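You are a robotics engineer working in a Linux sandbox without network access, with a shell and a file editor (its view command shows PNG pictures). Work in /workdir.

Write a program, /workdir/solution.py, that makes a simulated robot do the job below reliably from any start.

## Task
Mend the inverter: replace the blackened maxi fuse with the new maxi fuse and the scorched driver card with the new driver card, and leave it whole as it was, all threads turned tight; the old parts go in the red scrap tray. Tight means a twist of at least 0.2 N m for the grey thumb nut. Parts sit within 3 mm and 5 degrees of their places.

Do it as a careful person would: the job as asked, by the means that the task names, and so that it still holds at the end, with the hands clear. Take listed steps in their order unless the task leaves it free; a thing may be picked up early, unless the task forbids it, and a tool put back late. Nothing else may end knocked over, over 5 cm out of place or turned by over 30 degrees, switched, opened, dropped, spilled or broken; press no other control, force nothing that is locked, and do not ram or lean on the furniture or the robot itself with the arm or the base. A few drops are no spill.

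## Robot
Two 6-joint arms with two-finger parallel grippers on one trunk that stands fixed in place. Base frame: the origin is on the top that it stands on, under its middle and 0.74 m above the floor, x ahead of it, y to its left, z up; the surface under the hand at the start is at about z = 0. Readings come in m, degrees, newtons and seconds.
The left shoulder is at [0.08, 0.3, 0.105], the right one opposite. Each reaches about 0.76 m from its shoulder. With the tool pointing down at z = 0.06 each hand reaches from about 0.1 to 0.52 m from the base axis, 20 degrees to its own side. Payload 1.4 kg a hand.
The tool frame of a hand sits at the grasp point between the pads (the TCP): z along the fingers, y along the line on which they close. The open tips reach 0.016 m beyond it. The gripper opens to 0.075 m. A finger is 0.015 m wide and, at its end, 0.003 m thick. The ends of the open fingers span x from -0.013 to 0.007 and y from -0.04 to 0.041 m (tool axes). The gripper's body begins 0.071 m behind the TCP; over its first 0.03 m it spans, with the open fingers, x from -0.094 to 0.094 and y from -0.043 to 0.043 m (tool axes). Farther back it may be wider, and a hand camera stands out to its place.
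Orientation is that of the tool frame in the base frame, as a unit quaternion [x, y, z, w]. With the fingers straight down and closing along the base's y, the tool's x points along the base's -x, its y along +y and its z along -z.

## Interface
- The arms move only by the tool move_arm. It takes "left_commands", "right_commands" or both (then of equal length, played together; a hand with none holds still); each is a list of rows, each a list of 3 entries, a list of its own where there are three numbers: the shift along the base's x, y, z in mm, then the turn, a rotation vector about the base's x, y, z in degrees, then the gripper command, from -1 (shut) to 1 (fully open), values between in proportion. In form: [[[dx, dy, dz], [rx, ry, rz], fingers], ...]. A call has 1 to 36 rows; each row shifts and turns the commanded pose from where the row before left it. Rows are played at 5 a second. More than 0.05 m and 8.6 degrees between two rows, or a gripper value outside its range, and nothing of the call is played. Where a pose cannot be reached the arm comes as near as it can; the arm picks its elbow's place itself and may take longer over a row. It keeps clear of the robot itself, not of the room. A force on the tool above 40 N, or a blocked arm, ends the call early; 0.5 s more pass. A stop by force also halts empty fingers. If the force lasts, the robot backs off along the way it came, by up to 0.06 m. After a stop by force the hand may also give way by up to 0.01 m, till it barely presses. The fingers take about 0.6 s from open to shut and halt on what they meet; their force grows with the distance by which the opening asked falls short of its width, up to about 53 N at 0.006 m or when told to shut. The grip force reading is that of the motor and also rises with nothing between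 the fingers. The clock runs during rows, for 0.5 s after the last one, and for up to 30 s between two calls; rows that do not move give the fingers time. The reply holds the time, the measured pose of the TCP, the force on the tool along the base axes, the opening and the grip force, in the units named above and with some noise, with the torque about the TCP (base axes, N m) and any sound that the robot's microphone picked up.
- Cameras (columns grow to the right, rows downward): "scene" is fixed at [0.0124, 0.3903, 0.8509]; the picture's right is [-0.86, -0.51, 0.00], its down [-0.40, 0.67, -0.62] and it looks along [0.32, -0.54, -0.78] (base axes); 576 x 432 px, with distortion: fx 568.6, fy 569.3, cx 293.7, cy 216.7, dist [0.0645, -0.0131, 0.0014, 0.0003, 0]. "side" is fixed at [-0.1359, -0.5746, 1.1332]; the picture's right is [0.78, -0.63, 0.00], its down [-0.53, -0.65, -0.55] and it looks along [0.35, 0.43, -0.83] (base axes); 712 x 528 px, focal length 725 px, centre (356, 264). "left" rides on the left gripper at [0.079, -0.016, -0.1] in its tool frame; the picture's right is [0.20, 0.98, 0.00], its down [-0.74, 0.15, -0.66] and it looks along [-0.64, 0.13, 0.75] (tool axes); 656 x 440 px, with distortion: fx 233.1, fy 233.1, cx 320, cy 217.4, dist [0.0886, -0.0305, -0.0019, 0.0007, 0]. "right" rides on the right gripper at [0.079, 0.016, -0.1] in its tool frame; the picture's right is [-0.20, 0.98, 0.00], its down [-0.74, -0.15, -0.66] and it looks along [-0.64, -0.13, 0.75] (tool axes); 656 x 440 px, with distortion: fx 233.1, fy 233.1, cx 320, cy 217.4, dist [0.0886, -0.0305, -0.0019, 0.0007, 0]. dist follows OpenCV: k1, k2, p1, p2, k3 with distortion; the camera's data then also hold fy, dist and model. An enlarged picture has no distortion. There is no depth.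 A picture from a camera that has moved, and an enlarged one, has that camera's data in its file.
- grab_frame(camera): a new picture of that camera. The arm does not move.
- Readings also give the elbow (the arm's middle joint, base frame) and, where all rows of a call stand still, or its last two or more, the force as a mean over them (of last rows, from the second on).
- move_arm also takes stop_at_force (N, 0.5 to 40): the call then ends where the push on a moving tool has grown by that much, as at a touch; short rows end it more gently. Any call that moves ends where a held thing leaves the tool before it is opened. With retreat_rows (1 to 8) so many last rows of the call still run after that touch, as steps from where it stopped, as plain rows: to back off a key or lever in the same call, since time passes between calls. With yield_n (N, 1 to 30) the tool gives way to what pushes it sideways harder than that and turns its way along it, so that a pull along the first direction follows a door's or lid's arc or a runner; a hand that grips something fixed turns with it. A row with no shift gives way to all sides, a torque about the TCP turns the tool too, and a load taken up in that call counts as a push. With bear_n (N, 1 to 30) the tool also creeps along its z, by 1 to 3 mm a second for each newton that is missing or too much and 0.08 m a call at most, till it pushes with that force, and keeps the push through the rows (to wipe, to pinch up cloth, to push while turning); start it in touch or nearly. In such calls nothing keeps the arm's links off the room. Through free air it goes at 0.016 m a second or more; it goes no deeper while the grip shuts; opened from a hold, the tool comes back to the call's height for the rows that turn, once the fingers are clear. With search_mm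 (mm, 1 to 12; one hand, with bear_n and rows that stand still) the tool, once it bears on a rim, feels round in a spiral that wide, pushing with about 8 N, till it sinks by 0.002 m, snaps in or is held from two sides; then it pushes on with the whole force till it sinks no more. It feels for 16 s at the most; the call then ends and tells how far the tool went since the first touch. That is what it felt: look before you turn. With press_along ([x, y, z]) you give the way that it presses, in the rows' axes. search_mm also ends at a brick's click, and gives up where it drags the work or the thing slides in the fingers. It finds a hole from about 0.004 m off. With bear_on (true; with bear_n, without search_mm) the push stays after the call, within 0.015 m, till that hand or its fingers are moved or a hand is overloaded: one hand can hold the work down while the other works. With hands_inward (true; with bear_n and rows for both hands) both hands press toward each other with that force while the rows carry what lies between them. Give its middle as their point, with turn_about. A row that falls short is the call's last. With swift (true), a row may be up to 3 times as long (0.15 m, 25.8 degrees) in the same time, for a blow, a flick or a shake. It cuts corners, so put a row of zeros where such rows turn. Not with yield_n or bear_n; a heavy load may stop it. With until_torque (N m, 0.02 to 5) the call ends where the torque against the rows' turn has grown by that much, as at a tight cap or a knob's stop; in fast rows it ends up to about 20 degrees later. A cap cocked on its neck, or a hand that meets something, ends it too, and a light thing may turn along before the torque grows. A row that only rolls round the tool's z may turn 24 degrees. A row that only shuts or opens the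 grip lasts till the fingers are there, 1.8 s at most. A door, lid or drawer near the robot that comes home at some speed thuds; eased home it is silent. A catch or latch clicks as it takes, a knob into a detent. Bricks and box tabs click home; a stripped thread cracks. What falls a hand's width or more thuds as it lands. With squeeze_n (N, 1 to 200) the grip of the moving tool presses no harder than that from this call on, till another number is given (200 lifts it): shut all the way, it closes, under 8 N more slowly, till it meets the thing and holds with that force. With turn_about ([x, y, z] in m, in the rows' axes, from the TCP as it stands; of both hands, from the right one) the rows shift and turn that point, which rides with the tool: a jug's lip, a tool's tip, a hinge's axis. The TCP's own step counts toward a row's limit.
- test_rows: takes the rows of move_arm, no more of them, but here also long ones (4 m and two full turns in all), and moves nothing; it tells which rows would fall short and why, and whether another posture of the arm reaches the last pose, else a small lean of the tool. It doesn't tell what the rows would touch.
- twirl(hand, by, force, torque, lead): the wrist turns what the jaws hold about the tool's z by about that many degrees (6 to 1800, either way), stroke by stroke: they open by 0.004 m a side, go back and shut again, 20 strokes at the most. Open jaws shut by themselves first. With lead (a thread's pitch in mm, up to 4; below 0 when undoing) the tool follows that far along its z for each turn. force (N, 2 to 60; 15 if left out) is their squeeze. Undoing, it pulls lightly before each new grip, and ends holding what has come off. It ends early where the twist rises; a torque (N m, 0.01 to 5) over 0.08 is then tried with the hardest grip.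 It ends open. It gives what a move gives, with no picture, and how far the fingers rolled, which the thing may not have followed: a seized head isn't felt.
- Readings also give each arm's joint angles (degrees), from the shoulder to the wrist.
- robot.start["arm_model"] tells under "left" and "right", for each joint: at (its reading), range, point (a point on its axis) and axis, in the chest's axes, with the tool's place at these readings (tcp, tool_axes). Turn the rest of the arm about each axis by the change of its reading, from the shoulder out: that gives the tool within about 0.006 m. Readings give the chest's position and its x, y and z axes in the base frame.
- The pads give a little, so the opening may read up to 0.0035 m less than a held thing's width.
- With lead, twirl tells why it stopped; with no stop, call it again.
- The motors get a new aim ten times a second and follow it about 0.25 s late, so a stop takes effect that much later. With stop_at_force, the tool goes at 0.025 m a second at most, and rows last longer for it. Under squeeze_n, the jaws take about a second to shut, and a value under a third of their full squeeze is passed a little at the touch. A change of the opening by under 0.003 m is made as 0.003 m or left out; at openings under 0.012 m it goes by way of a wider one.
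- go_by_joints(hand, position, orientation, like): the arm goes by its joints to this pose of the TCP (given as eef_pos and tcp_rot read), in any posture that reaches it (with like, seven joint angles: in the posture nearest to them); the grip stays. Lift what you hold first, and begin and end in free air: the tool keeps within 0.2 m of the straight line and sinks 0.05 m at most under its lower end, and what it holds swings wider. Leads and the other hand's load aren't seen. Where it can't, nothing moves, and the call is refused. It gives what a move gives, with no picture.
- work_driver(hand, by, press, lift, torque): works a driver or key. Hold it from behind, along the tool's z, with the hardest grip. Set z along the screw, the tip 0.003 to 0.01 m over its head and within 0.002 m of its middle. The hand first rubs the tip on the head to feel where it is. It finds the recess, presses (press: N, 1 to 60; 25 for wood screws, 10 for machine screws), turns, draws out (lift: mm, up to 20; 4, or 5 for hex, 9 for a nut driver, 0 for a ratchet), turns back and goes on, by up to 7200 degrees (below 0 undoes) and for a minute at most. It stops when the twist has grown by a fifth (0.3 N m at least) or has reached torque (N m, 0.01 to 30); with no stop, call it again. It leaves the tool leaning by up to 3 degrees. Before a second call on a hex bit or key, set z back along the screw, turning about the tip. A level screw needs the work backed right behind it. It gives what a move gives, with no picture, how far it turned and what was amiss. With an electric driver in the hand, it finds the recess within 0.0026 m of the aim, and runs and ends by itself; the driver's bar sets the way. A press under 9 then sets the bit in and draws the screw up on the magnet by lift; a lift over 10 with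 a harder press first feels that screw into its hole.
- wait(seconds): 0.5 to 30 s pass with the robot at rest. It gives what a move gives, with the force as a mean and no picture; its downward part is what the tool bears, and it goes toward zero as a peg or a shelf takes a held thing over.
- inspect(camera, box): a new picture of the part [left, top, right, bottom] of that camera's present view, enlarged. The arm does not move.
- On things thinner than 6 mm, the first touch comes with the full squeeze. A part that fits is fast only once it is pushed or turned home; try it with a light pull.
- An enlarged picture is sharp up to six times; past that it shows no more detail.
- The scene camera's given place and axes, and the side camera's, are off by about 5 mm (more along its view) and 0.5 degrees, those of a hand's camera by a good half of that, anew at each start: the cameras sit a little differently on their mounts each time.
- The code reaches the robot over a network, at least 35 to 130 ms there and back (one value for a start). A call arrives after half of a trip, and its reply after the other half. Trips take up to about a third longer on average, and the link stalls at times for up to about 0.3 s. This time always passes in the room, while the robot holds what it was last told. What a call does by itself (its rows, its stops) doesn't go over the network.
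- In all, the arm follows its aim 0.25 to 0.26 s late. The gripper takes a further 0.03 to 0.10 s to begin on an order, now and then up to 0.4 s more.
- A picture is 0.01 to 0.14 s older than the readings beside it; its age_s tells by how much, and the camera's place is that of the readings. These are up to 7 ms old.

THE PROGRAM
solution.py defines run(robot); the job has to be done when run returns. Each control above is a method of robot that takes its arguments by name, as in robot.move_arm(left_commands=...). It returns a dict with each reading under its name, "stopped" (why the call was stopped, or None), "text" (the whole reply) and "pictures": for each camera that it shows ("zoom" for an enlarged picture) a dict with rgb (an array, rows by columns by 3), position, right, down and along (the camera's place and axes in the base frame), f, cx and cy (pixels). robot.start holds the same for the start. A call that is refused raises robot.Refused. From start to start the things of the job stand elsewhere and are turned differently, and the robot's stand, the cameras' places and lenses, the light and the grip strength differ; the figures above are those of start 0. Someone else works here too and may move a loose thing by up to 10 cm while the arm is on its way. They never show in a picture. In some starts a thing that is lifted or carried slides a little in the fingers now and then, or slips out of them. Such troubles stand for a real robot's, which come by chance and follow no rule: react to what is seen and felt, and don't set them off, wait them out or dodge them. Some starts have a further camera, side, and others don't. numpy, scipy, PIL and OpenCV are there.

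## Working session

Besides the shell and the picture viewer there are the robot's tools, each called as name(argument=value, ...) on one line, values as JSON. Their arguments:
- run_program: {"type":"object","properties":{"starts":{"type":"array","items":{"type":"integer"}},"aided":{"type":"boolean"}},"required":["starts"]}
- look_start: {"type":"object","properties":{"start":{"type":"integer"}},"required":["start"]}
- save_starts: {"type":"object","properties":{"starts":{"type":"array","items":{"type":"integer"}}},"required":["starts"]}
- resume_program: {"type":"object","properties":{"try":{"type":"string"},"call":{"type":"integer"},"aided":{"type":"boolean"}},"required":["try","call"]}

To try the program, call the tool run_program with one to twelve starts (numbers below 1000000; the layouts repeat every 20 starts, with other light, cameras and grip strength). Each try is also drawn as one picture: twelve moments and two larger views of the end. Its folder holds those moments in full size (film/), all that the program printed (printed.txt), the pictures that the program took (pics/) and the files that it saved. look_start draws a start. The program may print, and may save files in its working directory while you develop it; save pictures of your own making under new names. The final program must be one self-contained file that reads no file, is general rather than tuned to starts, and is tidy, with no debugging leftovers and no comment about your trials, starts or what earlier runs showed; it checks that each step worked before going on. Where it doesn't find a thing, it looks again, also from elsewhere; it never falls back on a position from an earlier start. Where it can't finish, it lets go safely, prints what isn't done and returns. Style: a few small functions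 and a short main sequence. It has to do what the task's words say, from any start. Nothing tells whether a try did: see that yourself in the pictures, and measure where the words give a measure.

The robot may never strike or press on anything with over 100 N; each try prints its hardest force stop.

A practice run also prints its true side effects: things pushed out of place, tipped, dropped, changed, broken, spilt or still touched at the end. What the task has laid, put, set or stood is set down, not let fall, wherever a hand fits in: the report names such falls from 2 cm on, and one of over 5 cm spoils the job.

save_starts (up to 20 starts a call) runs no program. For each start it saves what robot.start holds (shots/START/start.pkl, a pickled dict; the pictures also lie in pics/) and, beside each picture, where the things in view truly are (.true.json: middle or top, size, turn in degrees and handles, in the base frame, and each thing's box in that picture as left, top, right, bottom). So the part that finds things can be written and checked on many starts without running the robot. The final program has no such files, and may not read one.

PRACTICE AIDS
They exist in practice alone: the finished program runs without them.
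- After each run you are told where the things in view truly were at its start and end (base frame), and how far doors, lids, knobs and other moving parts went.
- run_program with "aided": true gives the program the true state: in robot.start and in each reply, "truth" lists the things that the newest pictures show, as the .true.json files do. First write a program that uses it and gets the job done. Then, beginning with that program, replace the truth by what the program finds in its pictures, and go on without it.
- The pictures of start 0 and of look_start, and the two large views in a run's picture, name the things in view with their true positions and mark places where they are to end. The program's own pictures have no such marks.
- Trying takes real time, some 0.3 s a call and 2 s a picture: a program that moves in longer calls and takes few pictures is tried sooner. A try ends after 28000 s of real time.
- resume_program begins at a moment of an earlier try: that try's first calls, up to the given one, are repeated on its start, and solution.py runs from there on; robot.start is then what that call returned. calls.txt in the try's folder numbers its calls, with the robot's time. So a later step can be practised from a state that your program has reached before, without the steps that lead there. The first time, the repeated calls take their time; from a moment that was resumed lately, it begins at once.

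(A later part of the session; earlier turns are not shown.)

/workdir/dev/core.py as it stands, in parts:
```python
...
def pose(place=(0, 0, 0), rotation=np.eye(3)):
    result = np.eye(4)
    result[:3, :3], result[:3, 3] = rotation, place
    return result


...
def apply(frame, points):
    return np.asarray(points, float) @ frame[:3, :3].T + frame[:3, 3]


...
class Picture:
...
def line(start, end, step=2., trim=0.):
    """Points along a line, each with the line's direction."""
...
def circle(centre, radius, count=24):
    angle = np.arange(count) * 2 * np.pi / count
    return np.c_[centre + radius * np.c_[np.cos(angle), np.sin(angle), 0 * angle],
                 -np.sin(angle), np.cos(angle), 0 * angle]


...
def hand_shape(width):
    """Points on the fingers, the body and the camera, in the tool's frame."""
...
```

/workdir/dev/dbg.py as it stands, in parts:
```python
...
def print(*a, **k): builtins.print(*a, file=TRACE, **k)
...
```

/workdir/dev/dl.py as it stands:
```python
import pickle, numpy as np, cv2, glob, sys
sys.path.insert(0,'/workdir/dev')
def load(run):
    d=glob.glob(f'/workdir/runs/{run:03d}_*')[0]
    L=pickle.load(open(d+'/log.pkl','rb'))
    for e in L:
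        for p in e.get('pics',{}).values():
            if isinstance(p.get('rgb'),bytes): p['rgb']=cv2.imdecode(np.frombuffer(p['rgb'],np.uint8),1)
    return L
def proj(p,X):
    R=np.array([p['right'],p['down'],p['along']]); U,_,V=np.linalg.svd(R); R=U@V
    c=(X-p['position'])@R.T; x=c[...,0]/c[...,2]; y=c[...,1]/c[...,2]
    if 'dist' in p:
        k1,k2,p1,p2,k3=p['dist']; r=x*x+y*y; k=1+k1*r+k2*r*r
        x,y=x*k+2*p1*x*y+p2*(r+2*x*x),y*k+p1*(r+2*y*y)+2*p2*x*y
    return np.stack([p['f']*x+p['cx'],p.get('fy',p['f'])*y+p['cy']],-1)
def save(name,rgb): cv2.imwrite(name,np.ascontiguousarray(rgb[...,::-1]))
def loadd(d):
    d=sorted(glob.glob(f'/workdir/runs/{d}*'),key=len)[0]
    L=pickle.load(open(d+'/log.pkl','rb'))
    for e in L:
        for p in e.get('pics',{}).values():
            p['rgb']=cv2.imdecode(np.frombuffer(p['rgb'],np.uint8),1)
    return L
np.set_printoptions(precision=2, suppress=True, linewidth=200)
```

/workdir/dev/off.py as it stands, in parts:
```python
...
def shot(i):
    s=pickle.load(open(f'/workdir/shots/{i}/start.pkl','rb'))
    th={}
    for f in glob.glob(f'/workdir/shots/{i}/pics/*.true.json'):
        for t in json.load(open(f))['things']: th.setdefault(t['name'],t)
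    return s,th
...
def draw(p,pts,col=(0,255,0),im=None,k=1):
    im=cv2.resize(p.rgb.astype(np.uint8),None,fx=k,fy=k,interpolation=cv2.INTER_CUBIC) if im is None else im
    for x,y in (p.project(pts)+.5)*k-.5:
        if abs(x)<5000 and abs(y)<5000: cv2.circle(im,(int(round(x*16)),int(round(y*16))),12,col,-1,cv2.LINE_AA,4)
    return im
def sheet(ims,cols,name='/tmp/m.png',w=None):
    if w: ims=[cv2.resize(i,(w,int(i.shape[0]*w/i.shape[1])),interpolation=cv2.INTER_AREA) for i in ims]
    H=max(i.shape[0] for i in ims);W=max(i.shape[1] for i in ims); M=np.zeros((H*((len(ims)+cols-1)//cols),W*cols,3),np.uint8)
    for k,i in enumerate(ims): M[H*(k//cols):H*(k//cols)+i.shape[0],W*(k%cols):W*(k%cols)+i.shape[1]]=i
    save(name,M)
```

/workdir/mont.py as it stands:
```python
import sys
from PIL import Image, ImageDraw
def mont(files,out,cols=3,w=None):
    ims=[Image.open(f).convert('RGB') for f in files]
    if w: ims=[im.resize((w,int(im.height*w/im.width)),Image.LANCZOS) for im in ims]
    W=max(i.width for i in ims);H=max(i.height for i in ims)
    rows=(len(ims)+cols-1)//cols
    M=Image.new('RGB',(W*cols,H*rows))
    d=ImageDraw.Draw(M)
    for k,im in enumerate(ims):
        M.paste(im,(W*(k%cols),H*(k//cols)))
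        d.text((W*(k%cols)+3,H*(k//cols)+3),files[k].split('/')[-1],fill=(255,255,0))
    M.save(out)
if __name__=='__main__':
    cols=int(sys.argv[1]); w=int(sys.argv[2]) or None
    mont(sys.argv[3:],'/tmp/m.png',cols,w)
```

View /tmp/m.png

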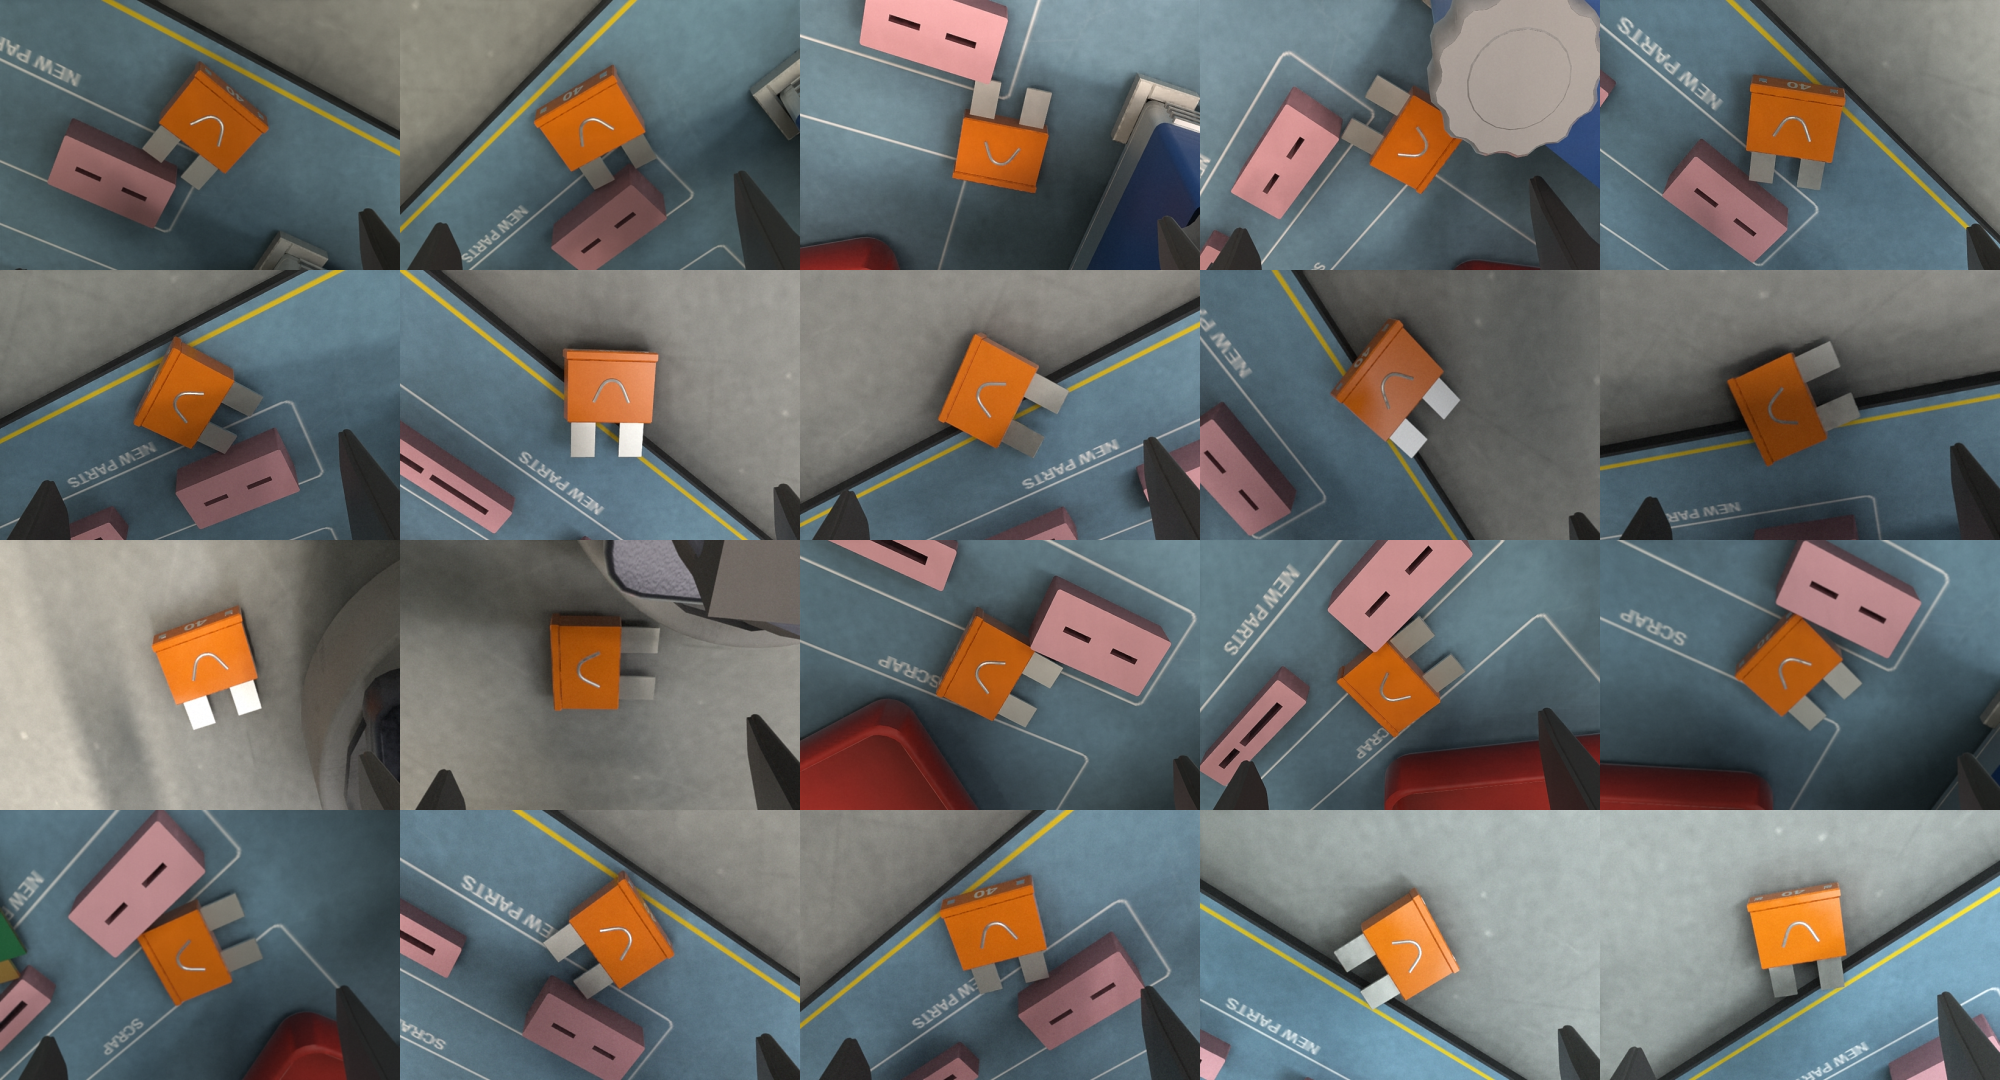

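View /tmp/m2.png

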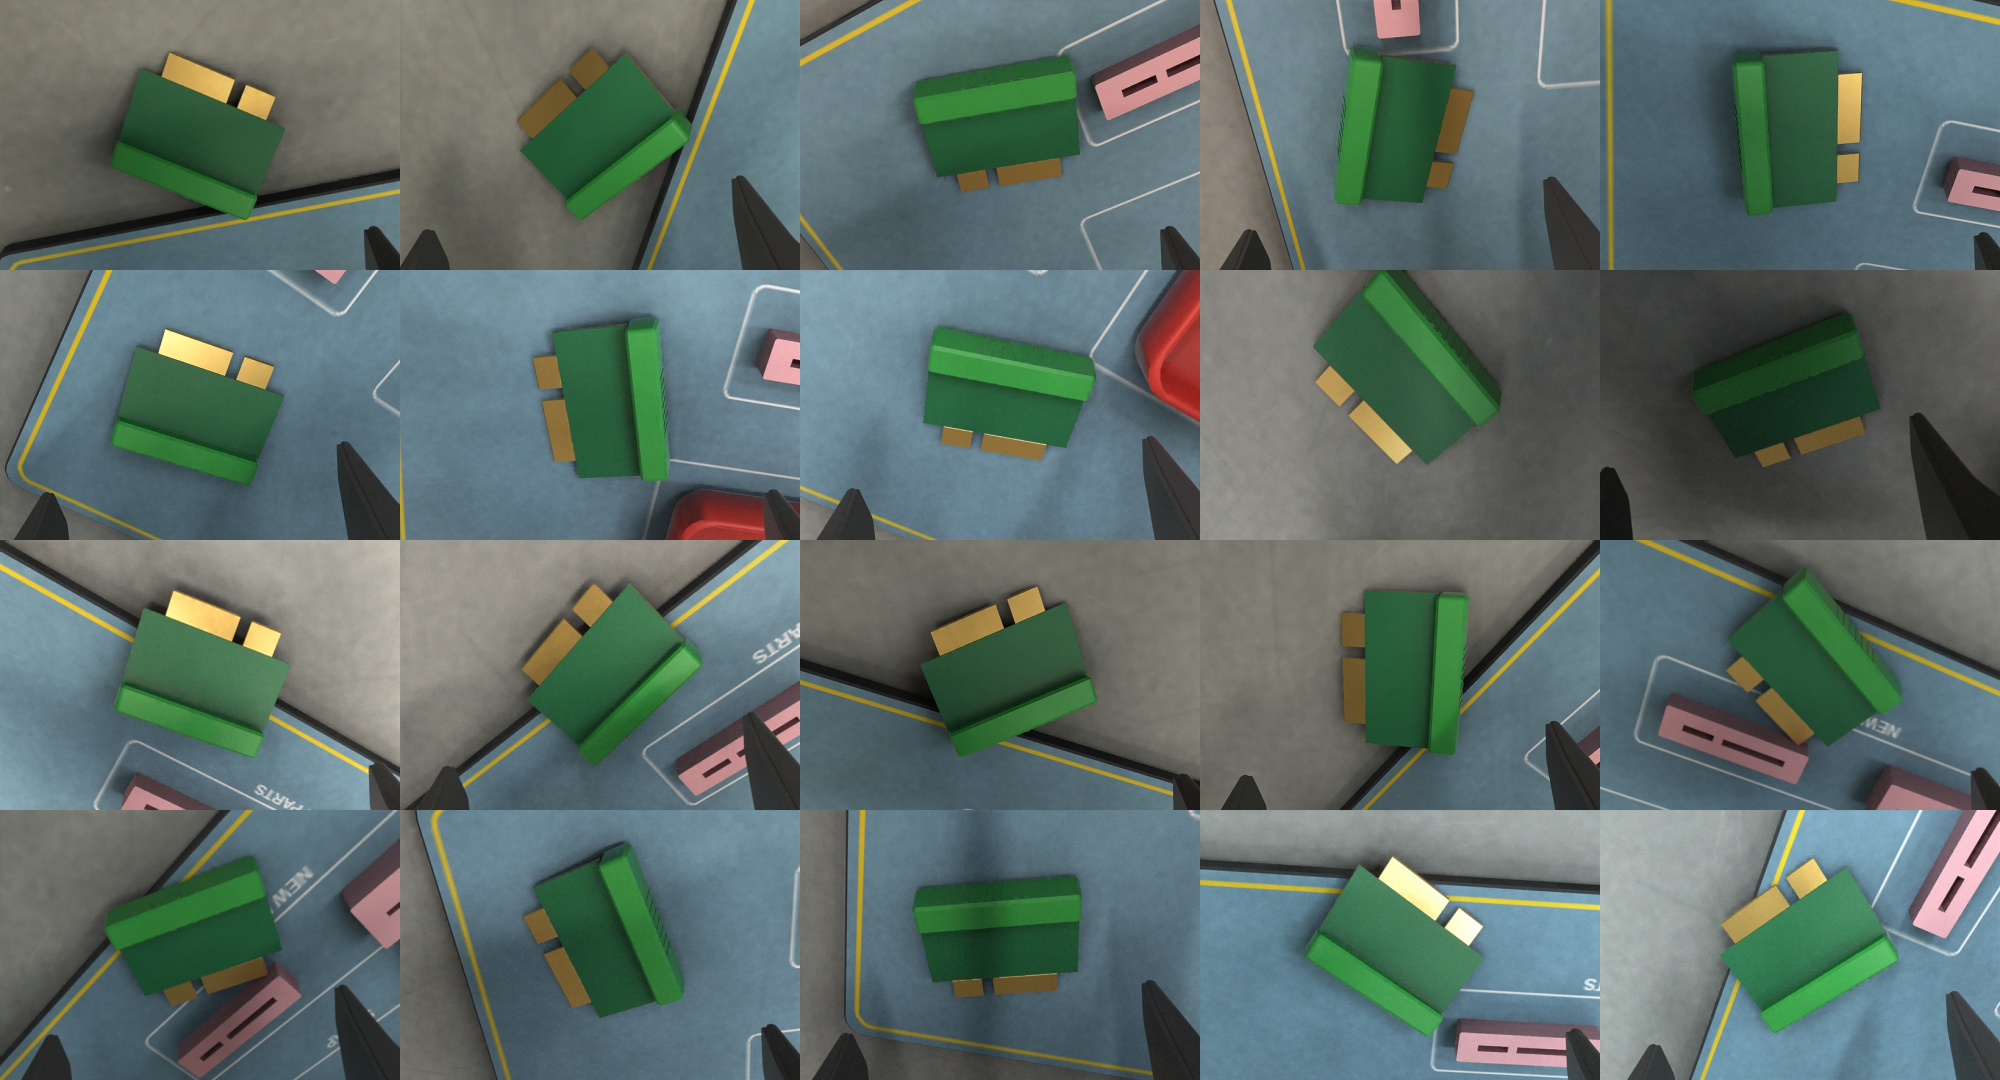

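```bash
cd /workdir && export PYTHONPATH=$PYTHONPATH:/workdir/dev; ls runs/015_start28/film runs/015_start28/pics; python3 - <<'E'
from off import *
for i in range(20):
    s,th=shot(i); print(i,np.array(s['pictures']['scene']['position']),np.array(s['pictures']['side']['position']), [ (np.array(th[n]['centre'][:2])*1000, th[n]['yaw'],th[n]['tilt']) for n in ('new maxi fuse','new driver card') if n in th])
print(s.keys())
E
for d in runs/015_*; do ls $d/pics | grep -c side; done | xargs; rm -f /tmp/m.png; python3 mont.py 3 600 $(ls runs/015_start28/film/*.png | tail -3) shots/8/pics/000_side.png shots/8/pics/000_scene.png shots/9/pics/000_side.png
```

```text
runs/015_start28/film:
00_0s.png
01_0s.png
02_5s.png
03_5s.png
04_8s.png
05_8s.png
06_14s.png
07_14s.png
08_19s.png
09_19s.png
10_22s.png
11_22s.png

runs/015_start28/pics:
000_left.json
000_left.png
000_right.json
000_right.png
000_scene.json
000_scene.png
000_side.json
000_side.png
003_zoom.json
003_zoom.png
005_zoom.json
005_zoom.png
008_zoom.json
008_zoom.png
010_right.json
010_right.png
011_scene.json
011_scene.png
014_right.json
014_right.png
015_zoom.json
015_zoom.png
018_right.json
018_right.png
019_zoom.json
019_zoom.png
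024_right.json
024_right.png
025_zoom.json
025_zoom.png
027_right.json
027_right.png
028_zoom.json
028_zoom.png
0 [0.01 0.39 0.85] [-0.14 -0.57  1.13] [(array([ 237., -144.]), -103.0, 90), (array([ 181., -296.]), 58.0, 78)]
1 [0.01 0.47 0.8 ] [0.52 0.75 1.05] [(array([ 290., -186.]), 96.0, 90), (array([ 261., -348.]), -106.0, 80)]
2 [0.03 0.04 1.02] [ 0.58 -0.06  1.36] [(array([232., -64.]), -56.0, 90), (array([ 258., -218.]), 12.0, 80)]
3 [-0.05  0.83  0.66] [-0.15 -0.06  1.43] [(array([140., 119.]), -22.0, 90), (array([116., -50.]), 82.0, 80)]
4 [ 0.1  -0.07  1.06] [0.52 0.38 1.33] [(array([ 151., -108.]), -124.0, 90), (array([ 128., -208.]), 93.0, 80)]
5 [-0.17 -0.45  0.82] [0.59 0.45 0.82] [(array([123., -98.]), 88.0, 90), (array([ 234., -247.]), 167.0, 80)]
6 [ 0.01 -0.22  1.  ] [-0.16  0.51  0.76] [(array([ 206., -112.]), -56.0, 105), (array([ 288., -212.]), -163.0, 80)]
7 [ 0.53 -0.39  0.91] [-0.12  0.38  0.91] [(array([118., -82.]), 138.0, 90), (array([ 315., -181.]), -63.0, 80)]
8 [-0.25 -0.44  0.78] [-0.42  0.63  1.02] [(array([153., -56.]), 14.0, 85), (array([  18., -137.]), -44.0, 80)]
9 [0.09 0.08 1.09] [0.09 1.02 0.93] [(array([ 76., -30.]), 4.0, 90), (array([ 211., -163.]), 99.0, 78)]
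10 [-0.01 -0.26  1.29] [0.48 0.18 0.96] [(array([ 287., -137.]), -5.0, 90), (array([ 190., -225.]), 127.0, 78)]
11 [-0.   -0.38  0.85] [0.4  0.46 0.85] [(array([ 292., -115.]), -19.0, 90), (array([ 232., -176.]), -116.0, 85)]
12 [-0.04  0.44  0.8 ] [0.57 0.43 0.8 ] [(array([ 219., -121.]), -131.0, 90), (array([ 282., -303.]), 90.0, 80)]
13 [-0.38  0.56  1.06] [0.61 0.42 0.8 ] [(array([ 141., -161.]), -22.0, 90), (array([ 199., -272.]), -100.0, 96)]
14 [-0.16  0.53  0.77] [-0.08 -0.04  1.01] [(array([168., -57.]), -101.0, 90), (array([ 263., -146.]), -111.0, 80)]
15 [-0.13 -0.44  0.79] [0.62 0.44 0.79] [(array([ 185., -150.]), 87.0, 90), (array([ 225., -198.]), 87.0, 79)]
16 [-0.1   0.39  0.83] [ 0.03 -0.5   0.83] [(array([ 233., -125.]), -112.0, 90), (array([ 261., -286.]), -164.0, 80)]
17 [-0.14  0.39  0.86] [-0.16 -0.37  0.86] [(array([ 162., -167.]), 125.0, 90), (array([ 235., -260.]), -115.0, 80)]
18 [-0.12 -0.48  0.78] [0.12 0.15 1.01] [(array([ 194., -133.]), -116.0, 98), (array([ 229., -237.]), 57.0, 80)]
19 [-0.07  0.48  0.85] [-0.21 -0.4   0.85] [(array([  64., -123.]), 30.0, 90), (array([ 160., -229.]), -122.0, 94)]
dict_keys(['stopped', 'text', 'time', 'left_eef_pos', 'left_tcp_rot', 'left_wrist_force', 'left_ft_torque', 'left_width', 'left_finger_force', 'left_joint angles', 'left_elbow', 'right_eef_pos', 'right_tcp_rot', 'right_wrist_force', 'right_ft_torque', 'right_width', 'right_finger_force', 'right_joint angles', 'right_elbow', 'chest position', 'chest axes', 'pictures', 'arm_model'])
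2 2 2 2 2 2 2 2 2 2
```

View /tmp/m.png

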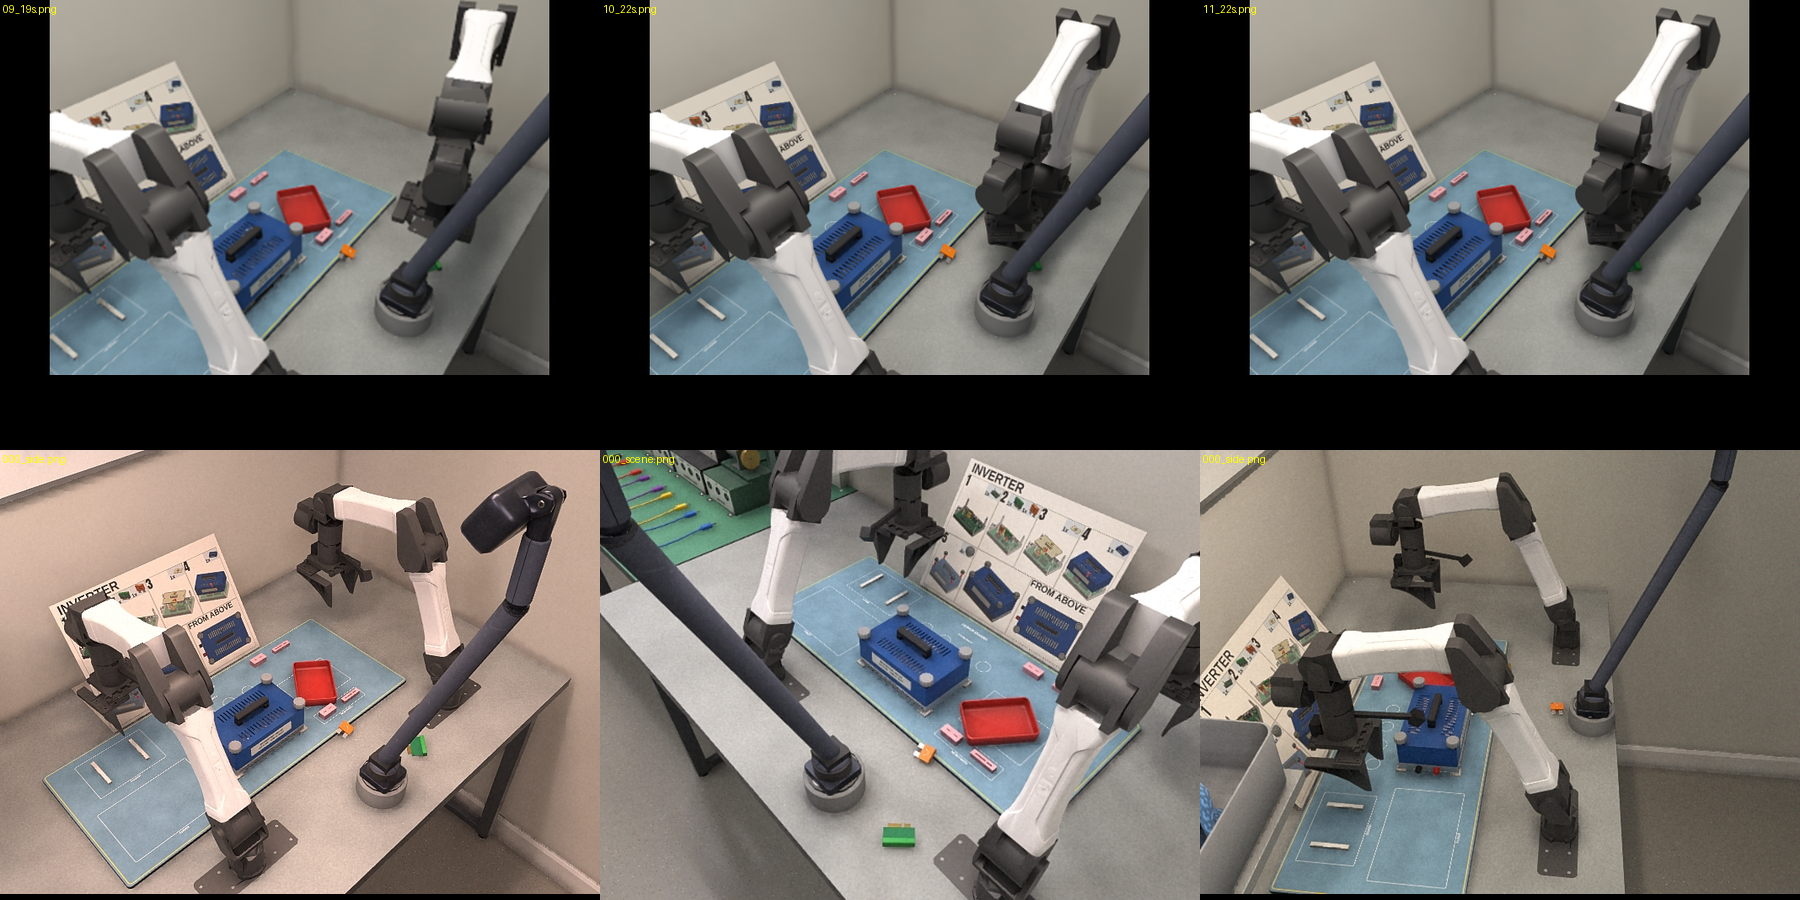

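```bash
cd /workdir && export PYTHONPATH=$PYTHONPATH:/workdir/dev; grep -H "leant\|reach\|stopped" runs/015_*/trace.txt | cut -c1-120; grep "driver card r" runs/015_start20/trace.txt;  grep "fuse r" runs/015_start29/trace.txt; python3 - <<'E'
from off import *
for e in loadd('015_start28')[16:]:
    if e['call']=='move_arm': print(e['n'],len(e['kw']['right_commands']),np.array(e['right_eef_pos']),e['right_joint angles'],e['right_elbow'],e['hands']['right']['q'],e['hands']['right']['command'],[l for l in e['text'].split('\n') if not l.startswith(('time','left_','right_','chest'))])
E
rm -f /tmp/m.png; python3 mont.py 3 600 runs/015_start28/pics/024_right.png runs/015_start28/pics/027_right.png  runs/015_start20/film/09*.png
```

```text
runs/015_start20/trace.txt:24 new driver card r p[-149.43 -294.99   78.04] z[-0.19 -0.16] e[-5.43  1.01  3.04] [-0.14  0
runs/015_start28/trace.txt:21 new driver card r p[-256.34 -225.22  129.89] z[-0.74  3.9 ] e[ 0.66 11.78 19.89] [ 3.9   0
runs/015_start28/trace.txt:24 new driver card r p[-256.13 -250.61   65.31] z[-3.78 -1.9 ] e[  0.87 -13.61  -9.69] [-1.85
21 new driver card r p[-145.73 -296.26  110.53] z[-0.32  0.19] e[-1.73 -0.26  0.53] [0.2  0.32 0.11] F [-0.8  2.2  1.9] T [-0.05  0.08 -0.07] w 74.8 0.0  
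24 new driver card r p[-149.43 -294.99   78.04] z[-0.19 -0.16] e[-5.43  1.01  3.04] [-0.14  0.2   6.61] F [3.1 0.9 2.2] T [0.1  0.06 0.03] w 74.8 0.0  ["right hand out of reach, approached as far as the arm can: row 4 (row 4: the arm would meet the robot's body; short by 0.002 m and 4.0 degrees)"]
13 new maxi fuse r p[-247.49 -131.35  104.22] z[ 0.55 -1.9 ] e[ 1.51 -1.35 -5.78] [-1.9  -0.55 -0.17] F [-0.8  4.5  1.9] T [-0.06  0.09  0.06] w 74.9 0.1  
16 new maxi fuse r p[-249.77 -130.11   73.92] z[ 0.12 -0.32] e[-0.77 -0.11 -1.08] [-0.32 -0.12  0.23] F [0.  4.6 2.8] T [-0.07 -0.02  0.04] w 74.9 0.0  
18 5 [ 0.15 -0.06  0.13] [59.8, 2.9, 0.0, 100.8, 77.6, 88.9, 61.0] [0.077, -0.271, 0.369] [ 59.35   3.91 112.9   64.69  89.01  60.83] [60.24  2.37 99.38 79.3  89.36 61.51] ["right joints allow a turn about the tool's z of: [50.0, -190.0]"]
19 9 [ 0.02 -0.14  0.13] [103.2, -11.5, 0.0, 113.0, 80.1, 90.1, 0.7] [0.0669, -0.3321, 0.364] [ 59.76   2.93 100.75  77.61  88.89  60.9 ] [104.66 -12.03 114.21  80.41  89.95  -0.01] ["right joints allow a turn about the tool's z of: [130.0, -130.0]", 'the right forearm leant on something, up to 7 N']
20 5 [ 0.02 -0.13  0.12] [103.2, -12.7, 0.0, 115.8, 75.0, 89.4, 0.6] [0.0688, -0.3371, 0.3631] [103.21 -11.52 113.02  80.15  90.12   0.87] [104.5  -10.59 120.54  73.13  88.54  -0.12] ["right hand out of reach, approached as far as the arm can: row 3 (row 3: the arm would meet the robot's body; short by 0.012 m and 1.0 degrees)", "right joints allow a turn about the tool's z of: [130.0, 0.0]", 'the right forearm leant on something, up to 8 N']
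23 7 [ 0.02 -0.15  0.06] [86.8, -16.9, 0.0, 134.9, 65.8, 85.2, 52.0] [0.0569, -0.357, 0.3581] [103.14 -12.65 115.78  75.01  89.41   0.55] [ 89.63 -17.13 132.08  66.38  88.32  57.58] ["right joints allow a turn about the tool's z of: [10.0, -180.0]", 'the right forearm leant on something, up to 7 N']
```

View /tmp/m.png

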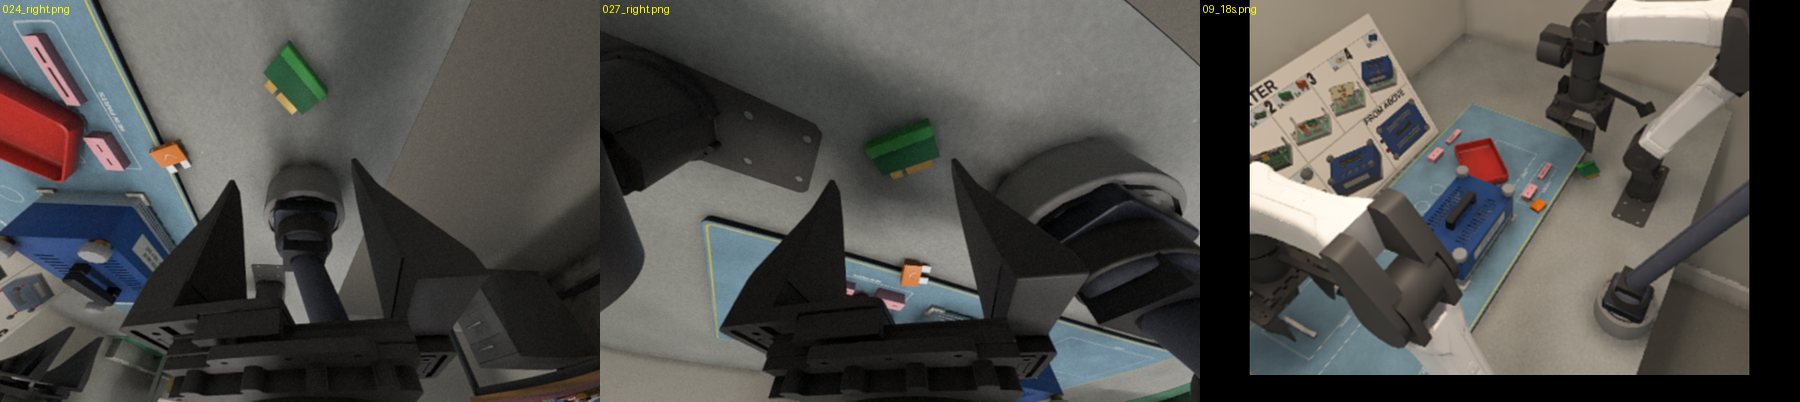

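```bash
cd /workdir && export PYTHONPATH=$PYTHONPATH:/workdir/dev; python3 - <<'E'
from off import *
ims=[]
for i,cam in ((9,'side'),(8,'side'),(3,'scene'),(7,'scene')):
    s,th=shot(i); p=Picture(s['pictures'][cam]); k=1.4 if cam=='side' else 1.73
    im=draw(p,line((0,0,0),(0,0,600),10)[:,:3],(255,0,0),k=k)
    im=draw(p,line((0,0,60),(-200,0,600),10)[:,:3],(0,255,0),im,k)
    im=draw(p,circle((0,0,0),48,40)[:,:3],(0,255,255),im,k)
    for n,sd in (('left',-1),('right',1)):
        T=pose(1000*np.array(s[n+'_eef_pos']),Rotation.from_quat(s[n+'_tcp_rot']).as_matrix())
        im=draw(p,apply(T,hand_shape(75)),(255,255,0),im,k)
        im=draw(p,apply(T,np.vstack([line((-44,0,-166),(-44,0,-240),10),line((-44,0,-166),(-150,0,-166),10)])[:,:3]),(255,0,255),im,k)
        im=draw(p,circle((60,-300*sd,100),45,40)[:,:3],(0,255,255),im,k)
    ims.append(im)
sheet(ims,2)
E
```

```text
(no output)
```

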